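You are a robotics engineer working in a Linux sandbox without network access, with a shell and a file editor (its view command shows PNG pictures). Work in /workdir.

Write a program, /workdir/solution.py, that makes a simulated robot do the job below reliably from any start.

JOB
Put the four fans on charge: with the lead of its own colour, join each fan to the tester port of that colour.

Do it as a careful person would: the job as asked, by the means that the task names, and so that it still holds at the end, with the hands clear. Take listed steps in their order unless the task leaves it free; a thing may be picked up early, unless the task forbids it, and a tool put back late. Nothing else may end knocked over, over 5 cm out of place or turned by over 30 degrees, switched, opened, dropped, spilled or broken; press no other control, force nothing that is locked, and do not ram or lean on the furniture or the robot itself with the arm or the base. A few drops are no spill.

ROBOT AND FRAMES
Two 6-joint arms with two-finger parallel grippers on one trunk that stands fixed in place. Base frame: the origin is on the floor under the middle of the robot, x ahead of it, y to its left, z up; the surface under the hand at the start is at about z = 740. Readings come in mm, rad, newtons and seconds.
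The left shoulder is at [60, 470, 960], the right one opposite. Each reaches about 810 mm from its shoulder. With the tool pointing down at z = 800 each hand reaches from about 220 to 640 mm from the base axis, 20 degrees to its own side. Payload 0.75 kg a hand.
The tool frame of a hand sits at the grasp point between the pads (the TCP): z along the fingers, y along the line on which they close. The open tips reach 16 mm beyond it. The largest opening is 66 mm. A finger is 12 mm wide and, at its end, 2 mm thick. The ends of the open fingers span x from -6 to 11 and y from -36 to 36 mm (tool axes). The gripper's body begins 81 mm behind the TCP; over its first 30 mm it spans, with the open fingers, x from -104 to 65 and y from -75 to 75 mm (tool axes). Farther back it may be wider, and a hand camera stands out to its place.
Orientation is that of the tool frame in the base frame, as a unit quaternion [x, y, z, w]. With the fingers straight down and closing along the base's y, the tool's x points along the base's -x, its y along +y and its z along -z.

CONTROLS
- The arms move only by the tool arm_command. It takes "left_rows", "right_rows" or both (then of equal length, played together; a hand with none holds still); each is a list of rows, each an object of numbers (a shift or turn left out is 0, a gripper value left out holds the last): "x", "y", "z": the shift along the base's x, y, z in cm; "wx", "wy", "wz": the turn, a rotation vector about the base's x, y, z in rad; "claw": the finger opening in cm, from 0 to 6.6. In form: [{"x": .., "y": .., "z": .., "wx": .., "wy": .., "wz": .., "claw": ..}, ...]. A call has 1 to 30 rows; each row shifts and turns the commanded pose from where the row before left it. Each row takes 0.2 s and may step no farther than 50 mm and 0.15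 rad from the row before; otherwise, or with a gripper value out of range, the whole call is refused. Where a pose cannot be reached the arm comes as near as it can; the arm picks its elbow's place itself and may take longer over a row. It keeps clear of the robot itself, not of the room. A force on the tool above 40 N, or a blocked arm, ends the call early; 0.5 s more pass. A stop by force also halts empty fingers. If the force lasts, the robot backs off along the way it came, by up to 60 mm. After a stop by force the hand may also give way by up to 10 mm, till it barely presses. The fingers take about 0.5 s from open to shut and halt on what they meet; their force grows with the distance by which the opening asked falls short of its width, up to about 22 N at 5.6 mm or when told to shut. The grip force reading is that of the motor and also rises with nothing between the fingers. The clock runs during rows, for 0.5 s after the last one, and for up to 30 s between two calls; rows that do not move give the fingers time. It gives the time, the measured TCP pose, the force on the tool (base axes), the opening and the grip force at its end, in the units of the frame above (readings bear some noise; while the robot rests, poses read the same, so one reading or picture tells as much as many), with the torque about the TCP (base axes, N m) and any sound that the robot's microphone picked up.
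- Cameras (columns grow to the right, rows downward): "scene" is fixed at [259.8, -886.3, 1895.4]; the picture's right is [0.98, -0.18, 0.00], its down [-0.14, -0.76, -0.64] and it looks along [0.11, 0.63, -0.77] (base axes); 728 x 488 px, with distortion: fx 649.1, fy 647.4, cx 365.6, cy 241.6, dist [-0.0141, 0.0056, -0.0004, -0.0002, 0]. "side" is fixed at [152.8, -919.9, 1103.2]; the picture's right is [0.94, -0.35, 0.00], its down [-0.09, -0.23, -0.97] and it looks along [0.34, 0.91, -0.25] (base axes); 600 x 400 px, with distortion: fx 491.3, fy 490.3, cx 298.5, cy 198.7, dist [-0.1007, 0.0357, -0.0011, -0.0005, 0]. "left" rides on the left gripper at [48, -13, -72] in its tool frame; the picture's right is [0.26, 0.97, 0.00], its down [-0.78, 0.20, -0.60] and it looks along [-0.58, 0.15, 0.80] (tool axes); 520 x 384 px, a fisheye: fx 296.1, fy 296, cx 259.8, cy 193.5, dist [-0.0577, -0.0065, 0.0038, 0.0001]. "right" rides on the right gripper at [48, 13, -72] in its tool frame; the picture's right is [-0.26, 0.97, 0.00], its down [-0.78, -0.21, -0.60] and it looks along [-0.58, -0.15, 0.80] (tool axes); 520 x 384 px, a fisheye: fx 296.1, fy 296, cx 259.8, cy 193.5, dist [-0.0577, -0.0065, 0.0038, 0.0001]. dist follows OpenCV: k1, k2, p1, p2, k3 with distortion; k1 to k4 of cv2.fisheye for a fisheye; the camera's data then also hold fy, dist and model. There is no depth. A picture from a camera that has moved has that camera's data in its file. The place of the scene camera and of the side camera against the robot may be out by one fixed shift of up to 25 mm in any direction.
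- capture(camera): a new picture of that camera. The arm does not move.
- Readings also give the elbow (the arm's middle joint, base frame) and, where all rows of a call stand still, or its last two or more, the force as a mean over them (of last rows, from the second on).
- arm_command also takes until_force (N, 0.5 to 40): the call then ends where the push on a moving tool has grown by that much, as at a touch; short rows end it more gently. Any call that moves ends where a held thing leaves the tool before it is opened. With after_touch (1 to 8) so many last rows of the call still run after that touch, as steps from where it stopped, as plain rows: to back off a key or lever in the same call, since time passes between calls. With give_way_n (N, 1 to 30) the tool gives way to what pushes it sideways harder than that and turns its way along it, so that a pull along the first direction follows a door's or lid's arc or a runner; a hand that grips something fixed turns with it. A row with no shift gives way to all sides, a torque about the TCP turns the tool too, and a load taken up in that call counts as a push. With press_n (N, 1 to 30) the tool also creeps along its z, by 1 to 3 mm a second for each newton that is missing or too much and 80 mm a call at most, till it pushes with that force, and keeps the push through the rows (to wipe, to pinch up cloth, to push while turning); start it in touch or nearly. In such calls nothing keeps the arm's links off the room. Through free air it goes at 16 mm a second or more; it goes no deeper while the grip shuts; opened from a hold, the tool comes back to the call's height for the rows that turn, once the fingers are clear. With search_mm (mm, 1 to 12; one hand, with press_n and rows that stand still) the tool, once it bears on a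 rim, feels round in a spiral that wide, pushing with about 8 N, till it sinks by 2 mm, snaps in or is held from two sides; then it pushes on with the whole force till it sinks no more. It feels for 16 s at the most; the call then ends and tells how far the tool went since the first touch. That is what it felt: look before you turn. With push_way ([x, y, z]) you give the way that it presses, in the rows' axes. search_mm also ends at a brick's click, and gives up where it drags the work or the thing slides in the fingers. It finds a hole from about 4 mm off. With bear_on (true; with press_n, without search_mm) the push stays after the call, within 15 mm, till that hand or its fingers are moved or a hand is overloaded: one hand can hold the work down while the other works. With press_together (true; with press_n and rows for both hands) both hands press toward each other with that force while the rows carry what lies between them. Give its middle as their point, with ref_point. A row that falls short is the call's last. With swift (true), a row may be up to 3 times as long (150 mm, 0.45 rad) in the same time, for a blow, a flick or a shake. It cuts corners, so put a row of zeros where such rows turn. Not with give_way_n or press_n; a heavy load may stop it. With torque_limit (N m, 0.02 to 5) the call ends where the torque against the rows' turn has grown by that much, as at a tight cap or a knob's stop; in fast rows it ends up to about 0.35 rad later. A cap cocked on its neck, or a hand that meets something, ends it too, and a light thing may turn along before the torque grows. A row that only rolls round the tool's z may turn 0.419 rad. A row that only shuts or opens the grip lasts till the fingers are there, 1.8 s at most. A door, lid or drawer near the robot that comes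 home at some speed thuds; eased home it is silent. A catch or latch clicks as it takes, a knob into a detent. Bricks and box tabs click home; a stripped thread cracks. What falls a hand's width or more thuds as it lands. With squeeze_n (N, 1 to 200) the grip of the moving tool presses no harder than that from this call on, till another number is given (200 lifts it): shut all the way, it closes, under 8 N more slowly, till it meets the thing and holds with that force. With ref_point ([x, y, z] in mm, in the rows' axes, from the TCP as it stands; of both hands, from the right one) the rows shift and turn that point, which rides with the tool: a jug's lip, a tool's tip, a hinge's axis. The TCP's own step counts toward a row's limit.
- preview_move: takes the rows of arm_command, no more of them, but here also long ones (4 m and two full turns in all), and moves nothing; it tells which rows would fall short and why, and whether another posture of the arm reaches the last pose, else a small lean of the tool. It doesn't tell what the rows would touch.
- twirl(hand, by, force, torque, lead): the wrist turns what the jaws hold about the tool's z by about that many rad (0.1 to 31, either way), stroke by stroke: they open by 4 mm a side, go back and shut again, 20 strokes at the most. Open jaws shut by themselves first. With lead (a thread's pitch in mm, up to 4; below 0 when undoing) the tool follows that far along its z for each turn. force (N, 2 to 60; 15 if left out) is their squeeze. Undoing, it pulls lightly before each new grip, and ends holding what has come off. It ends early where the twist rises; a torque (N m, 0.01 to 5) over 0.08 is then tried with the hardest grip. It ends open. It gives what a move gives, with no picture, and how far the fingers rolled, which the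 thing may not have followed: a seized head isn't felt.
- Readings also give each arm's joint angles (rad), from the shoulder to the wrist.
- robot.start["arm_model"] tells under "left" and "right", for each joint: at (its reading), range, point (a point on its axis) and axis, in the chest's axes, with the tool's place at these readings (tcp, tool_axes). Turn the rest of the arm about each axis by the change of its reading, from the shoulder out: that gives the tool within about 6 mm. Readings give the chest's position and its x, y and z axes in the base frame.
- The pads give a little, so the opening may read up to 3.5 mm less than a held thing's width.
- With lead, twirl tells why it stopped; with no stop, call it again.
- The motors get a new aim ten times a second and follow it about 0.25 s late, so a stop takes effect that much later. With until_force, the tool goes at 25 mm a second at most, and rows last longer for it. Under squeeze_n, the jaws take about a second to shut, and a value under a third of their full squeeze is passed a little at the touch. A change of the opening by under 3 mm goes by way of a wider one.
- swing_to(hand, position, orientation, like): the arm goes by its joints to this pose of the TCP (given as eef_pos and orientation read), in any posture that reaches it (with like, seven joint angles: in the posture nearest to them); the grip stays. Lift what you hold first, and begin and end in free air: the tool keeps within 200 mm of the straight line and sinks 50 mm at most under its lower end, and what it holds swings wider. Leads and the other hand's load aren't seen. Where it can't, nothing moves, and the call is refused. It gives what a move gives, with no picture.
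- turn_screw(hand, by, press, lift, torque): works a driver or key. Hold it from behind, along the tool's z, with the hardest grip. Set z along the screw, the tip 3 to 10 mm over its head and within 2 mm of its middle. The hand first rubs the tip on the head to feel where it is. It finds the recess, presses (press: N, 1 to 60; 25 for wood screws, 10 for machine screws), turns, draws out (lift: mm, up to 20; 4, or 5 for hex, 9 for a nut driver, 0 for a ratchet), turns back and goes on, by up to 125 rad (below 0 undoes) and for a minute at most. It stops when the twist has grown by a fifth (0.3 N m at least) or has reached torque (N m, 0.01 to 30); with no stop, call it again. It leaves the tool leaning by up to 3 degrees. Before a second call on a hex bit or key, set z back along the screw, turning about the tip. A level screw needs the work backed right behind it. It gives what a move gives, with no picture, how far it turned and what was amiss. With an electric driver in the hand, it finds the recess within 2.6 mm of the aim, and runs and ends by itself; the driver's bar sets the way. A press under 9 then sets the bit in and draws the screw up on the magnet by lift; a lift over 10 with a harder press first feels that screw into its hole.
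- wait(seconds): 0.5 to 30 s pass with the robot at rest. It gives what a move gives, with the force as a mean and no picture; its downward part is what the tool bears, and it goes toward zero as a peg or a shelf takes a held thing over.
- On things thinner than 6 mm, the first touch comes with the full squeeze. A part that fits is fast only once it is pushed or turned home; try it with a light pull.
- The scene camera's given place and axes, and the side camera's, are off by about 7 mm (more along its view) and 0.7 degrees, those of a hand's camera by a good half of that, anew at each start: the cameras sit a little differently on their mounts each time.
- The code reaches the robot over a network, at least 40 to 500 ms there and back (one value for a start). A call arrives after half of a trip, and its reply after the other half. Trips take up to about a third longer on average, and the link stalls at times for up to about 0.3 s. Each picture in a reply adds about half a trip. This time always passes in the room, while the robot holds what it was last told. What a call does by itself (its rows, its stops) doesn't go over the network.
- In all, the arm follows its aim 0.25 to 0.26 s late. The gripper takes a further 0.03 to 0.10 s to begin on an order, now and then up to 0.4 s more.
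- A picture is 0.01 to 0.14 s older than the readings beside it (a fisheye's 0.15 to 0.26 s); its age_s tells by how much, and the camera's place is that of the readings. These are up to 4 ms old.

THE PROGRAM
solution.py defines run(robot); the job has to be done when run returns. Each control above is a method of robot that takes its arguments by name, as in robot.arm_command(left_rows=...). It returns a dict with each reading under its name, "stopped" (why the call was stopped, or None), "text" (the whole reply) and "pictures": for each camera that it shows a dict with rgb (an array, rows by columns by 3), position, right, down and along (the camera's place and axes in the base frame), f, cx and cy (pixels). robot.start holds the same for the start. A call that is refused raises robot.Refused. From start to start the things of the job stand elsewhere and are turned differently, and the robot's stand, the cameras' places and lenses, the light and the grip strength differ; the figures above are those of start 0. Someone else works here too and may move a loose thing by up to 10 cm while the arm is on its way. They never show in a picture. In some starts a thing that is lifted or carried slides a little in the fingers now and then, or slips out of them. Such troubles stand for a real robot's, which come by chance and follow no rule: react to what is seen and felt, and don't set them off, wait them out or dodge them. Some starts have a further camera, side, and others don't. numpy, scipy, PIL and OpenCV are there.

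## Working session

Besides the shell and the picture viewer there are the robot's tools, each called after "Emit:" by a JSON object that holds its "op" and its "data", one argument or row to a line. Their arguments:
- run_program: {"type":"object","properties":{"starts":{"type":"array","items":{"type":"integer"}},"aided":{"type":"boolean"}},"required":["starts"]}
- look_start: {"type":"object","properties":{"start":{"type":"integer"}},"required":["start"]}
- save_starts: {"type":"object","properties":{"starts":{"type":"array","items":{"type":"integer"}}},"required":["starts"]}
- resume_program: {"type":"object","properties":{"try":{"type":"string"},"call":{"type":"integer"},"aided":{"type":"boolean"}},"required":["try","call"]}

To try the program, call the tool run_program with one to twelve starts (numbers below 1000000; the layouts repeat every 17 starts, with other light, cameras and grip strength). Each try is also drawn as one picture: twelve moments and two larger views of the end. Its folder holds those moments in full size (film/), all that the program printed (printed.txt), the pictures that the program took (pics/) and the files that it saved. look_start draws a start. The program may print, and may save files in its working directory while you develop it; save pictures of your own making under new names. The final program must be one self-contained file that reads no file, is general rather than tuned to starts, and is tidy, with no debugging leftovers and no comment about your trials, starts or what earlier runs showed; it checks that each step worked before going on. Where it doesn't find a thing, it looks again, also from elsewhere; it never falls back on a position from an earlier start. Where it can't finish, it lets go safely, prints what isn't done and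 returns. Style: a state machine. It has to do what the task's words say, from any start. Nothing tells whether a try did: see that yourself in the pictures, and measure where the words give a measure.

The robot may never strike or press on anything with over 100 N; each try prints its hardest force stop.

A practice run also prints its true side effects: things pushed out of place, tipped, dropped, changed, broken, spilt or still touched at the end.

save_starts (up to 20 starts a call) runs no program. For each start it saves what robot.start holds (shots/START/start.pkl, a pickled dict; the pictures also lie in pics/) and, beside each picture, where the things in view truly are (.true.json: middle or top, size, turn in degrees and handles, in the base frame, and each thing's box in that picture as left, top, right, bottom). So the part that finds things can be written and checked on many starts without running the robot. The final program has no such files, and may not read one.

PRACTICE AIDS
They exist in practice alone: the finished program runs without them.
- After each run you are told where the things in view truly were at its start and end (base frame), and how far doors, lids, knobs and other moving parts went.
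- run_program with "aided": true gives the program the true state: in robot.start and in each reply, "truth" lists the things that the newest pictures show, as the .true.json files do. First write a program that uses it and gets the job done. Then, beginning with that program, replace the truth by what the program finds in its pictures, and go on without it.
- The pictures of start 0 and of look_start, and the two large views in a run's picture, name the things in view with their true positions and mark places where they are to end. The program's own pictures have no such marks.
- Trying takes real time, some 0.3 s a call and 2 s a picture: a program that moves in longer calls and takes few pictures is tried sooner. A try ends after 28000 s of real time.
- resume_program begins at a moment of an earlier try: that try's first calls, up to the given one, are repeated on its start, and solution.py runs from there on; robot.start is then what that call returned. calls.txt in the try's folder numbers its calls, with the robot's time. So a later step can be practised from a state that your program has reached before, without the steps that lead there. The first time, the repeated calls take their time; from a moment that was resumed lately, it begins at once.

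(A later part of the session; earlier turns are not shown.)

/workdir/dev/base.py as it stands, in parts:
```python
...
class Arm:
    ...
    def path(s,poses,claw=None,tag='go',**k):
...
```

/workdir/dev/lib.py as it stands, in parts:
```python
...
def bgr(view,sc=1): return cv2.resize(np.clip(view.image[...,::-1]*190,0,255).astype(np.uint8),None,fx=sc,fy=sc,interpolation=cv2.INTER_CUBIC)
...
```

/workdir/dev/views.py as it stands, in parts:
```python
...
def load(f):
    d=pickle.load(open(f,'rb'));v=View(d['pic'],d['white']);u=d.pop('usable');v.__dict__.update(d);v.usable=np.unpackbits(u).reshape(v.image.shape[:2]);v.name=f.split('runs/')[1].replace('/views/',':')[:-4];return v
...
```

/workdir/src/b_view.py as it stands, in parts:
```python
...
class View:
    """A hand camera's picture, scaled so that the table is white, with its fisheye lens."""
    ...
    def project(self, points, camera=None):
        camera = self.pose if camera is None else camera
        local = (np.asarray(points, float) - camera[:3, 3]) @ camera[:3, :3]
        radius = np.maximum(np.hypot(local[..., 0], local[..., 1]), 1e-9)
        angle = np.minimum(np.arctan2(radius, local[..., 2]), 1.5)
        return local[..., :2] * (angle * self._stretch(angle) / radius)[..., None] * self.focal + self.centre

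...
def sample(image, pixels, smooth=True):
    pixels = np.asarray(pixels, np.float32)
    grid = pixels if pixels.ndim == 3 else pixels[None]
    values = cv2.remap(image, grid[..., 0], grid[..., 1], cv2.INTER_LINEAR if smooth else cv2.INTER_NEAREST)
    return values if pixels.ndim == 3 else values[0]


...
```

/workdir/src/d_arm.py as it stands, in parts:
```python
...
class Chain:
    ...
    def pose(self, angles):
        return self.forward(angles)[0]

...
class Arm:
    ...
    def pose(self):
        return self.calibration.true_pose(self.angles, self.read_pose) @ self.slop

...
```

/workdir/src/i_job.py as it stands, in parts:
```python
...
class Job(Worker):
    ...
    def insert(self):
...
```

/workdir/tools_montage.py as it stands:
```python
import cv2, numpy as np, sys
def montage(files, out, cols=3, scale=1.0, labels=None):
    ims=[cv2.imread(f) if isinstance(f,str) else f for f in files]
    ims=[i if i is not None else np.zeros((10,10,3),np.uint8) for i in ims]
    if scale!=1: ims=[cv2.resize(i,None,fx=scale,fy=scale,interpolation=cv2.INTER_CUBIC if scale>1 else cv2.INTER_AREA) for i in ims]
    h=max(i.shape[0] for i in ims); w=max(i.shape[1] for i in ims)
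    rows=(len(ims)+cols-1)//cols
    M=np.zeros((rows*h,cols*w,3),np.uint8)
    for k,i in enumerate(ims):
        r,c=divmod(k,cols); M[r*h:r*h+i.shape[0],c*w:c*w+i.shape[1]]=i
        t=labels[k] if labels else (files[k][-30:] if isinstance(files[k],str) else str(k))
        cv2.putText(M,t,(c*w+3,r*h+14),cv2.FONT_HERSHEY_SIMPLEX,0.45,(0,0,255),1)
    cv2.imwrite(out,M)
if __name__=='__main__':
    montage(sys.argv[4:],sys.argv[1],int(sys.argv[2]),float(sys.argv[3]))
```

```bash
cd /workdir; for s in 108 103 89 92 90 93 94 95; do bash dev/brief.sh 046_start$s | cut -c1-260 | grep -v "^[0-9]* [a-z][a-z](0.0)\.* A[0-9]*\[[^]]*\]\. pick[0-9]*\[[^]]*\] g[0-9.]* IN\.*$"; done; ls runs/046_start93/dbg | tail -4;  ls runs/046_start95/dbg | tail -4
```

```text
#### 046_start108
.......
218 gn(0.0) A218[gn -42,211,5 y44].. pick224[-41,210,5 y44 s0.78 del l] g12.2 IN
325 pn(0.0) A325[pn -16,277,3 y77].. shows:pnF..
339 pn(0.5) A339[pn 49,90,59 y62].. free350[46,94,64 y101 s0.77 fre l] drag[-49, 96].
363 pn(1.0) A363[pn 50,93,62 y57 p-4 r21]. free368[51,93,60 y54 p0 r20 s0.83 fre l] drag[-46, 93].
381 pn(1.5) A381[pn 47,95,65 y44 p13 r22]. free388[50,92,60 y53 p-1 r67 s0.75 fre l] drag[-46, 94].
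406 pn(2.0) A406[pn 46,95,58 y58] goFAIL[42, 97, 99]
406 pn(3.0) A406[pn 46,95,58 y58] goFAIL[42, 97, 99]
406 pn(4.0) A406[pn 46,95,58 y58] goFAIL[42, 97, 99]
406 pn(5.0) A406[pn 46,95,58 y58] goFAIL[42, 97, 99]
406 pn(6.0) A406[pn 46,95,58 y58] goFAIL[42, 97, 99]
406 pn(7.0) A406[pn 46,95,58 y58] goFAIL[42, 97, 99] restart406 g15.2 !417:pop unplug draw_out IN...
454 pn(0.0) A454[pn -87,299,4 y-1]. pick457[-86,300,4 y0 s0.93 rel l] g11.8 relocate467 handy[-35,350 y68].
479 pn(0.5) A479[pn -34,352,5 y44]. pick482[-34,351,4 y44 s0.97 del l] g12.0 IN inspect512 shows:gwT shows:pwT shows:ywT shows:bwT finish520
END seated 8 calls 522 t 827.1 {('purple', 'narrow'): 0.5}
#### 046_start103
.........
114 gw(0.0)........ A142[gw 172,144,4 y38].. A152[gw 148,181,4 y42]. free157[147,181,2 y44 s0.97 fre l] drag[147, 273]
164 gw(1.0). A167[gw 152,263,3 y50]. pick171[149,262,5 y50 s0.93 rel l] g14.9 draw_out relocate185 handy[40,400 y90]
194 gw(1.5). A197[gw -38,507,4 y144].. A205[gw 60,414,5 y144].. pick211[53,414,8 y135 p17 r95 s0.64 del l] g7.7 A238[gw 56,412,11 y140 p22 r97].. pick243[57,410,9 y142 p21 r102 s0.92 rel l] g7.7 relocate254 wring
272 gw(2.7). A275[gw 47,461,12 y67 p25 r-6]. pick278[49,464,7 y67 p15 r-1 s0.92 del l] g15.1 IN
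345 bw(0.0) A345[bw 91,-364,3 y27]. pick348[90,-363,5 y27 s1.00 del r] g14.9 IN... gomiss[-2, 0, -10]..
446 bn(0.0) A446[bn 15,-317,4 y-44].. shows:bnF.
457 bn(0.5) A457[bn -37,-252,3 y-45]. pick460[-36,-254,3 y-44 s1.00 del r] g12.0 IN
526 pn(0.0) A526[pn -90,244,4 y84]. pick529[-88,242,7 y80 s0.83 del l] g11.9 IN inspect569 shows:pwT shows:gwT shows:ywT shows:bwT finish577
END seated 8 calls 579 t 811.8 {('green', 'wide'): 2.7, ('blue', 'narrow'): 0.5}
#### 046_start89
......
60 gw(0.0) A60[gw 150,320,3 y8]. pick65[153,318,3 y8 s1.00 del l] g14.9 BADHOLD79[-5,4 p2] relocate79 handy[90,325 y22]
88 gw(1.5). A91[gw 88,325,5 y8]. pick94[88,323,3 y8 s1.00 del l] g15.1 IN
313 pn(0.0) A313[pn 12,301,10 y54 p-7 r59]. pick318[10,300,8 y53 p4 r104 s0.92 del l] g7.3 A331[pn 12,302,8 y53 p4 r106]. pick334[8,303,10 y52 p-2 r98 s0.81 rel l] g7.4 relocate345 wring.
366 pn(0.7) A366[pn -105,394,5 y62]. pick369[-105,395,4 y61 s0.91 del l] g11.9 IN
400 gn(0.0) A400[gn 29,271,3 y56]. pick403[29,270,6 y57 p14 r4 s0.80 rel l] g11.8 relocate414 handy[40,350 y45].
426 gn(0.5) A426[gn 42,349,6 y49]. pick429[41,350,3 y50 s0.85 del l] g12.1 IN inspect461 shows:gwT shows:pwT shows:ywT shows:bwT finish469
END seated 8 calls 471 t 606.0 {('green', 'wide'): 1.5, ('purple', 'narrow'): 0.7, ('green', 'narrow'): 0.5}
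#### 046_start92
goFAIL[-100, -60, 150].....
54 gw(0.0) A54[gw 126,355,2 y-4]. pick57[128,355,2 y-4 s1.00 del l] NOSTRADDLE
84 gw(1.0). A87[gw 125,355,5 y-4]. pick90[128,355,2 y-4 s1.00 del l] g14.6 IN
199 bw(0.0) A199[bw 128,-287,3 y-4]. pick202[128,-286,3 y-5 s0.94 rel r] g15.2 relocate214 handy[-110,-125 y68]
223 bw(0.5). A228[bw -116,-116,4 y63]. pick231[-118,-115,9 y62 p7 r-63 s0.89 del l] NOSTRADDLE
258 bw(1.5). A261[bw -117,-115,4 y63].. A267[bw 84,-296,12 y-32 p17 r74].. shows:bwT pick277[84,-296,12 y-32 p17 r74 s0.54 rel r] g7.2 draw_out relocate292 wring
310 bw(2.5)... A321[bw 45,-393,11 y41 p11 r52].. shows:bwF
329 bw(3.0)........... A364[bw 43,-386,14 y10 p29 r8].. shows:bwF
372 bw(3.5)............ A410[bn 51,-401,4 y38]. pick415[51,-396,7 y21 p19 r1 s0.86 rel r] g11.7 draw_out relocate430 handy[-10,-425 y22]
439 bw(4.0). A442[bw 23,-552,4 y149]. pick445[21,-546,9 y156 p22 r-22 s0.83 rel r] g15.8 relocate455 handy[-185,-175 y180]
464 bw(4.5). A467[bw -181,-182,6 y173]. pick473[-182,-180,5 y173 s0.89 del l] g15.1 IN.
518 bn(0.0) A518[bn -80,-294,5 y-103]. pick523[-82,-298,8 y-102 p20 r-3 s0.89 del r] NOSTRADDLE.
553 bn(1.0) A553[bn -80,-296,5 y-105]. pick558[-82,-298,8 y-102 p21 r-2 s0.89 del r] g11.9 IN
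605 yn(0.0) A605[yn 102,-314,4 y-15]. pick608[101,-315,3 y-15 s1.00 rel r] g12.0 relocate618 handy[-110,-275 y-68].
630 yn(0.5) A630[yn -108,-277,4 y-63]. pick635[-109,-278,2 y-64 s0.97 del l] g12.2 IN
667 pn(0.0) A667[pn -54,281,5 y-122 p-1 r79]. pick676[-54,280,3 y56 p-14 r-17 s0.78 del l] blind g7.4@-16 A691[pn -54,280,3 y56 p-14 r-17]. pick698[-51,279,11 y51 p7 r97 s0.74 rel l] g7.3 relocate709 wring.
730 pn(0.7) A730[pn -73,367,5 y70]. pick733[-72,367,4 y70 s0.94 del l] g11.7 IN
763 gn(0.0) A763[gn 12,242,3 y58].. pick769[11,243,6 y59 s1.00 rel l] blind g12.3 relocate780 handy[-35,300 y45].
792 gn(0.5) A792[gn -47,287,5 y49]. pick795[-47,288,2 y49 s1.00 del l] g11.8 IN inspect826 shows:gwT shows:pwT shows:ywT shows:bwT finish832
END seated 8 calls 834 t 1089.3 {('green', 'wide'): 1, ('blue', 'wide'): 4.5, ('blue', 'narrow'): 1, ('yellow', 'narrow'): 0.5, ('purple', 'narrow'): 0.7, ('green', 'narrow'): 0.5}
#### 046_start90
....
54 gw(0.0) A54[gw -62,171,3 y3]. pick57[-61,170,3 y3 s1.00 del l] g14.7 draw_out IN
93 pw(0.0) A93[pw -47,337,3 y-6]. free96[-46,337,3 y-5 s0.83 fre l] drag[-48, 426]
104 pw(0.5).. A110[pw -38,387,4 y12]. pick113[-36,388,3 y13 s0.89 del l] g14.7 IN
144 yw(0.0) A144[yw 158,-226,4 y-27]. pick149[159,-226,4 y-27 s1.00 rel r] blind g8.0@11 relocate161 wring
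180 yw(0.5). A183[yw 223,-249,2 y-33]. free186[224,-249,2 y-34 s1.00 fre r] drag[265, -329]
194 yw(1.0). A197[yw 239,-265,2 y-37]. pick200[238,-265,4 y-37 s0.94 rel r] g15.2@11 relocate212 handy[190,-375 y-45]
222 yw(1.5). A225[yw 192,-376,3 y-48]. pick228[192,-376,4 y-48 s0.94 del r] g14.4 IN
341 yn(0.0) A341[yn -12,-257,4 y-41]. pick348[-10,-258,3 y-43 s0.82 rel r] g11.8 relocate359 handy[-10,-325 y-45].
371 yn(0.5) A371[yn -14,-324,3 y-59]. pick374[-14,-325,4 y-58 s0.97 del r] g11.9 IN
444 gn(0.0) A444[gn -53,404,4 y59]. pick447[-55,401,2 y58 s0.97 del l] g11.8 IN inspect479 shows:gwT shows:pwT shows:ywT shows:bwT finish487
END seated 8 calls 489 t 708.5 {('purple', 'wide'): 0.5, ('yellow', 'wide'): 1.5, ('yellow', 'narrow'): 0.5}
#### 046_start93
.....
57 gw(0.0) A57[gw -35,202,11 y-23 p12 r23]. pick62[-28,201,3 y-32 s1.00 del l] g15.0 draw_out IN
97 pw(0.0) A97[pw 121,358,4 y27]. A100[pw 103,399,4 y25]. pick103[103,398,4 y25 s1.00 del l] g14.9 IN
300 pn(0.0) A300[pn 70,294,10 y50 p-1 r-48]. pick307[73,292,10 y50 p17 r5 s0.92 del l] g14.1 A320[pn 73,290,9 y51]. pick323[72,292,8 y50 p17 r6 s0.84 rel l] g14.2 relocate334 wring.
353 pn(0.7) A353[pn -8,347,4 y67]. pick356[-7,346,6 y67 s0.89 del l] g12.0 IN
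387 gn(0.0) A387[gn -70,486,5 y66]. pick390[-68,486,4 y66 s0.94 del l] g11.8 IN inspect421 shows:gwT shows:pwT shows:ywT shows:bwT finish429
END seated 8 calls 431 t 671.1 {('purple', 'wide'): 0.5, ('purple', 'narrow'): 0.7}
#### 046_start94
goFAIL[-100, -60, 150].....
57 gw(0.0) A57[gw -50,176,4 y-10]. pick60[-51,173,4 y-10 s1.00 del l] g15.0 draw_out IN
132 yw(0.0) A132[yw 20,-299,4 y15]. A137[yw 8,-248,3 y16]. pick140[8,-250,3 y16 s0.97 del r] g15.1 BADHOLD154[-4,4 p0] relocate154 handy[-60,-275 y0]
163 yw(2.0). A166[yw -57,-276,4 y7]. pick169[-56,-275,4 y7 s1.00 del r] g15.2 IN
202 bw(0.0) A202[bw -75,-397,3 y37]. pick205[-76,-395,4 y37 s1.00 rel r] g15.1 relocate216 handy[-135,-75 y45]
225 bw(0.5). A230[bw -135,-74,4 y60]. pick233[-135,-75,4 y60 s1.00 del l] g15.1 IN..
307 yn(0.0) A307[yn -13,-285,4 y-38]. pick312[-20,-278,4 y-38 s0.93 rel r] g11.7 relocate323 handy[-85,-200 y-45].
335 yn(0.5) A335[yn -83,-202,4 y-44]. pick340[-84,-204,8 y-46 s0.92 del l] g12.1 BADHOLD357[8,11 p10] BADHOLD363[8,11 p9] relocate363 handy[-160,-225 y-90].
377 yn(2.0) A377[yn -161,-215,3 y-95]. pick382[-162,-216,3 y-96 s1.00 del l] g12.0 IN
447 gn(0.0) A447[gn -56,309,5 y65].. A453[gn -74,268,7 y74 p17 r1]. pick456[-74,269,4 y72 s1.00 del l] g12.0 IN inspect489 shows:gwT shows:pwT shows:ywT shows:bwT finish497
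END seated 8 calls 499 t 717.0 {('yellow', 'wide'): 2.0, ('blue', 'wide'): 0.5, ('yellow', 'narrow'): 2.0, ('green', 'narrow'): 0.5}
#### 046_start95
.....
223 gn(0.0) A223[gn -66,228,5 y49]. pick228[-67,226,6 y50 s0.88 del l] g13.5 A240[gn -67,227,5 y50]. pick243[-63,224,5 y51 s0.85 del l] gFAIL0.2@26.
274 gn(1.2) A274[gn -65,229,4 y55]. pick277[-65,228,5 y55 s0.82 del l] gFAIL0.0@26.
301 gn(2.2) A301[gn -72,234,7 y62 p-12 r106]. free304[-72,234,4 y60 s0.88 fre l] drag[-115, 313].
422 gn(2.7) A422[gn -79,262,4 y62]. pick425[-80,262,5 y62 s0.97 del l] g11.9 IN inspect458 shows:gwT shows:pwT shows:ywT shows:bwT finish466
END seated 8 calls 468 t 573.9 {('green', 'narrow'): 2.7}
0403_insert.jpg
0407_insert.jpg
0424_inspect.jpg
0429_inspect.jpg
0439_insert.jpg
0443_insert.jpg
0461_inspect.jpg
0466_inspect.jpg
```

View /workdir/runs/046_start93/film.png

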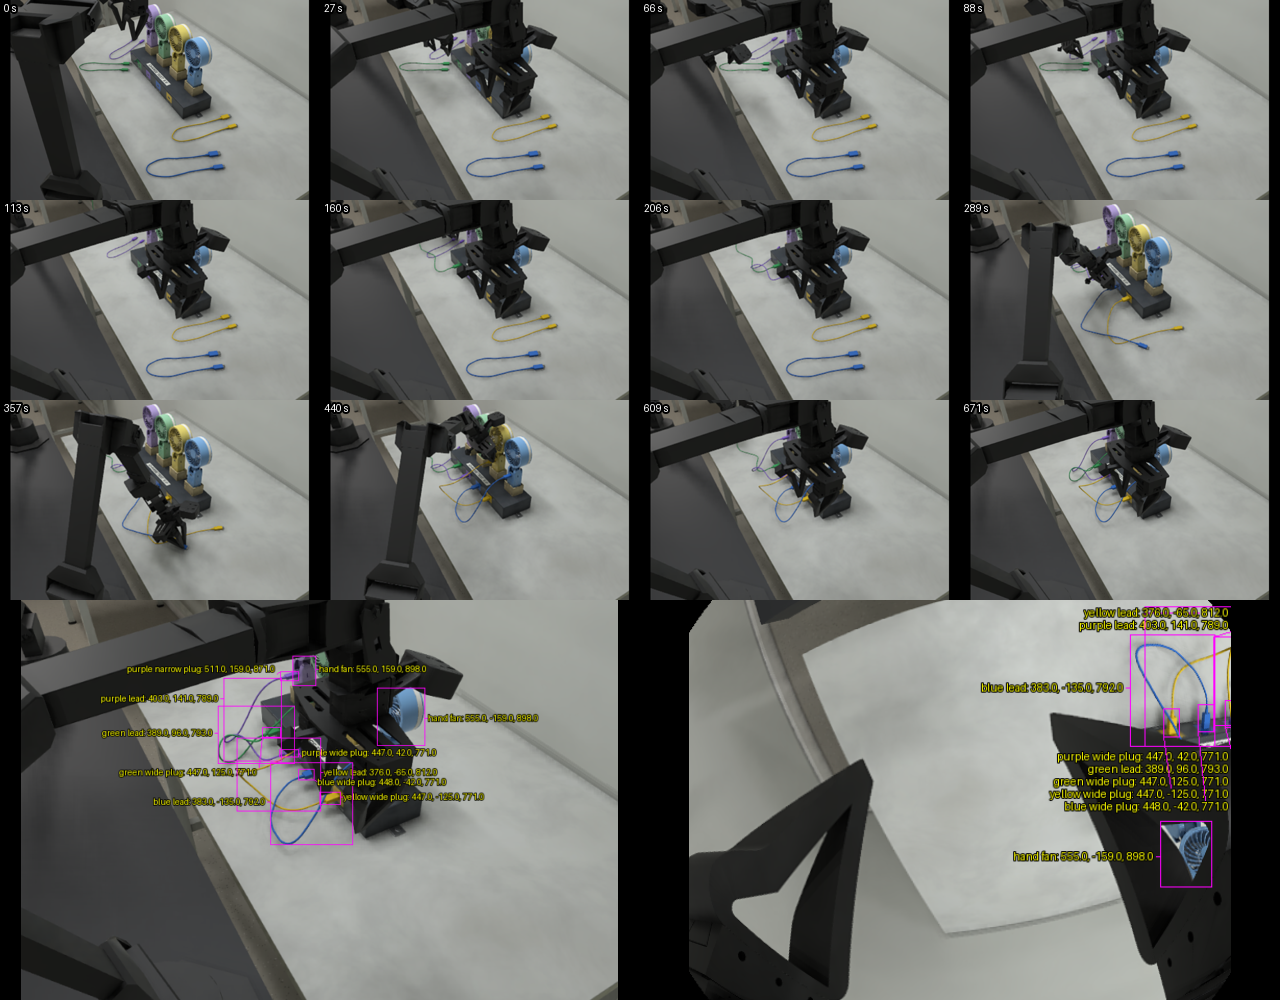

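```bash
cd /workdir && python3 - <<'E'
import sys,cv2;sys.path.insert(0,'/workdir')
from tools_montage import montage
fs=['runs/046_start93/dbg/0424_inspect.jpg','runs/046_start93/dbg/0429_inspect.jpg','runs/046_start95/dbg/0461_inspect.jpg','runs/046_start95/dbg/0466_inspect.jpg']
montage([cv2.imread(f)[60:700] for f in fs],'/workdir/v/m.png',2,0.62,labels=[f[5:16]+f[-17:-4] for f in fs])
E
```

```text
(no output)
```

View /workdir/v/m.png

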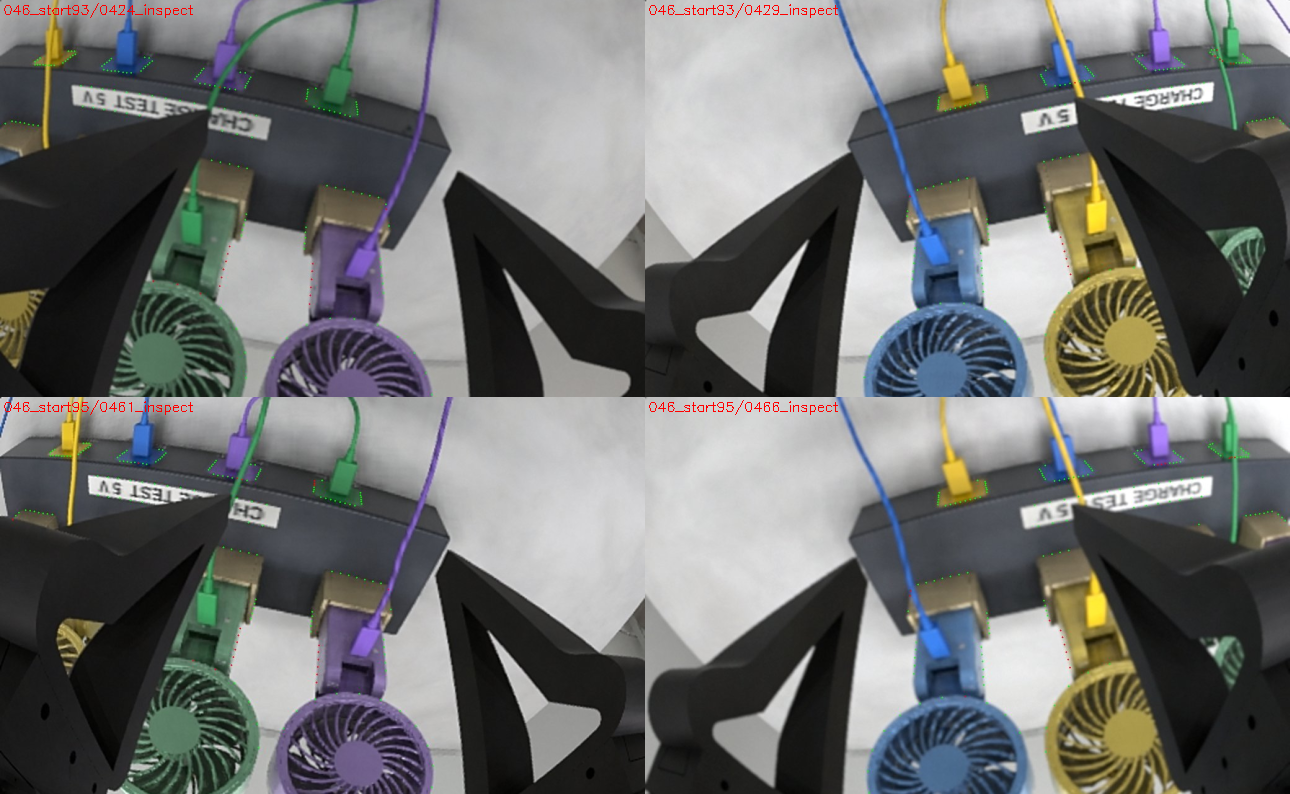

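```bash
cd /workdir && cat dev/views.py | head -30; cat > dev/t39.py <<'E'
import sys;sys.path.insert(0,'/workdir/dev')
from lib import *
from views import *
tiles=[];labels=[]
for run in sys.argv[1:]:
  fs=sorted(glob.glob('/workdir/runs/%s/views/*_inspect.pkl'%run))[-2:]
  ins=sorted(glob.glob('/workdir/runs/%s/views/*_prepare.pkl'%run))
  for f in [ins[1],ins[5]]+fs:
    d=pickle.load(open(f,'rb'));v=View(d['pic'],d['white']);v.pose=d['pose']
    for y in FAN_YS:
        if y*v.pose[1,3]<0: continue
        u=v.project(np.array([HANDLE_XS[0],y+LAMP_Y,LAMP_Z]));x0,y0=np.round(u).astype(int)
        im=bgr(v)
        if 16<x0<500 and 16<y0<366:
            t=cv2.resize(im[y0-16:y0+16,x0-16:x0+16],None,fx=5,fy=5,interpolation=cv2.INTER_NEAREST);tiles.append(t);labels.append(f[-16:-7])
            print(run,f[-16:-4],y,sample(v.image,u[None]),sample(v.image,v.project(np.array([[HANDLE_XS[0],y-LAMP_Y,LAMP_Z]]))))
montage(tiles,'/workdir/v/m.png',8,1,labels=labels)
E
sed -i '/from views/d' dev/t39.py; python3 dev/t39.py 046_start93 046_start95 046_start89
```

```text
from harness import *
def load(f):
    d=pickle.load(open(f,'rb'));v=View(d['pic'],d['white']);u=d.pop('usable');v.__dict__.update(d);v.usable=np.unpackbits(u).reshape(v.image.shape[:2]);v.name=f.split('runs/')[1].replace('/views/',':')[:-4];return v
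def view(run,n): return load(glob.glob('/workdir/runs/%s*/views/%04d_*'%(run,n))[0])
def held_views(pat):
    for f in sorted(glob.glob('/workdir/runs/%s/views/*.pkl'%pat)):
        if 'insert' in f or 'deliver' in f:
            v=load(f)
            if v.held0:yield v
046_start93 0014_prepare 159.0 [[0.84 0.81 0.86]] [[0.62 0.53 0.75]]
046_start93 0014_prepare 53.0 [[0.75 0.79 0.74]] [[0.49 0.68 0.55]]
046_start93 0032_prepare -53.0 [[1.   0.96 0.87]] [[0.96 0.86 0.43]]
046_start93 0032_prepare -159.0 [[0.93 0.96 1.01]] [[0.53 0.73 0.95]]
046_start93 0424_inspect 159.0 [[0.68 0.64 0.73]] [[0.53 0.45 0.65]]
046_start93 0424_inspect 53.0 [[0.6  0.66 0.62]] [[0.42 0.56 0.46]]
046_start93 0429_inspect -53.0 [[0.93 0.88 0.73]] [[0.85 0.76 0.42]]
046_start93 0429_inspect -159.0 [[0.78 0.83 0.9 ]] [[0.41 0.56 0.74]]
046_start95 0014_prepare 159.0 [[0.91 0.87 0.94]] [[0.67 0.57 0.82]]
046_start95 0014_prepare 53.0 [[0.84 0.87 0.83]] [[0.55 0.76 0.62]]
046_start95 0032_prepare -53.0 [[0.94 0.9  0.77]] [[0.92 0.83 0.42]]
046_start95 0032_prepare -159.0 [[0.81 0.87 0.96]] [[0.48 0.67 0.89]]
046_start95 0461_inspect 159.0 [[0.72 0.69 0.76]] [[0.55 0.47 0.66]]
046_start95 0461_inspect 53.0 [[0.69 0.73 0.68]] [[0.45 0.6  0.5 ]]
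046_start95 0466_inspect -53.0 [[0.62 0.59 0.48]] [[0.82 0.73 0.42]]
046_start95 0466_inspect -159.0 [[0.67 0.72 0.8 ]] [[0.38 0.52 0.7 ]]
046_start89 0014_prepare 159.0 [[1.01 0.97 1.05]] [[0.76 0.65 0.92]]
046_start89 0014_prepare 53.0 [[0.88 0.93 0.88]] [[0.6  0.83 0.68]]
046_start89 0032_prepare -53.0 [[1.01 0.99 0.91]] [[0.99 0.89 0.46]]
046_start89 0032_prepare -159.0 [[0.9  0.95 0.99]] [[0.49 0.69 0.92]]
046_start89 0464_inspect 159.0 [[0.82 0.78 0.88]] [[0.63 0.54 0.8 ]]
046_start89 0464_inspect 53.0 [[0.79 0.85 0.8 ]] [[0.55 0.74 0.62]]
046_start89 0469_inspect -53.0 [[0.94 0.9  0.8 ]] [[0.87 0.79 0.45]]
046_start89 0469_inspect -159.0 [[0.8  0.85 0.92]] [[0.4  0.54 0.73]]
```

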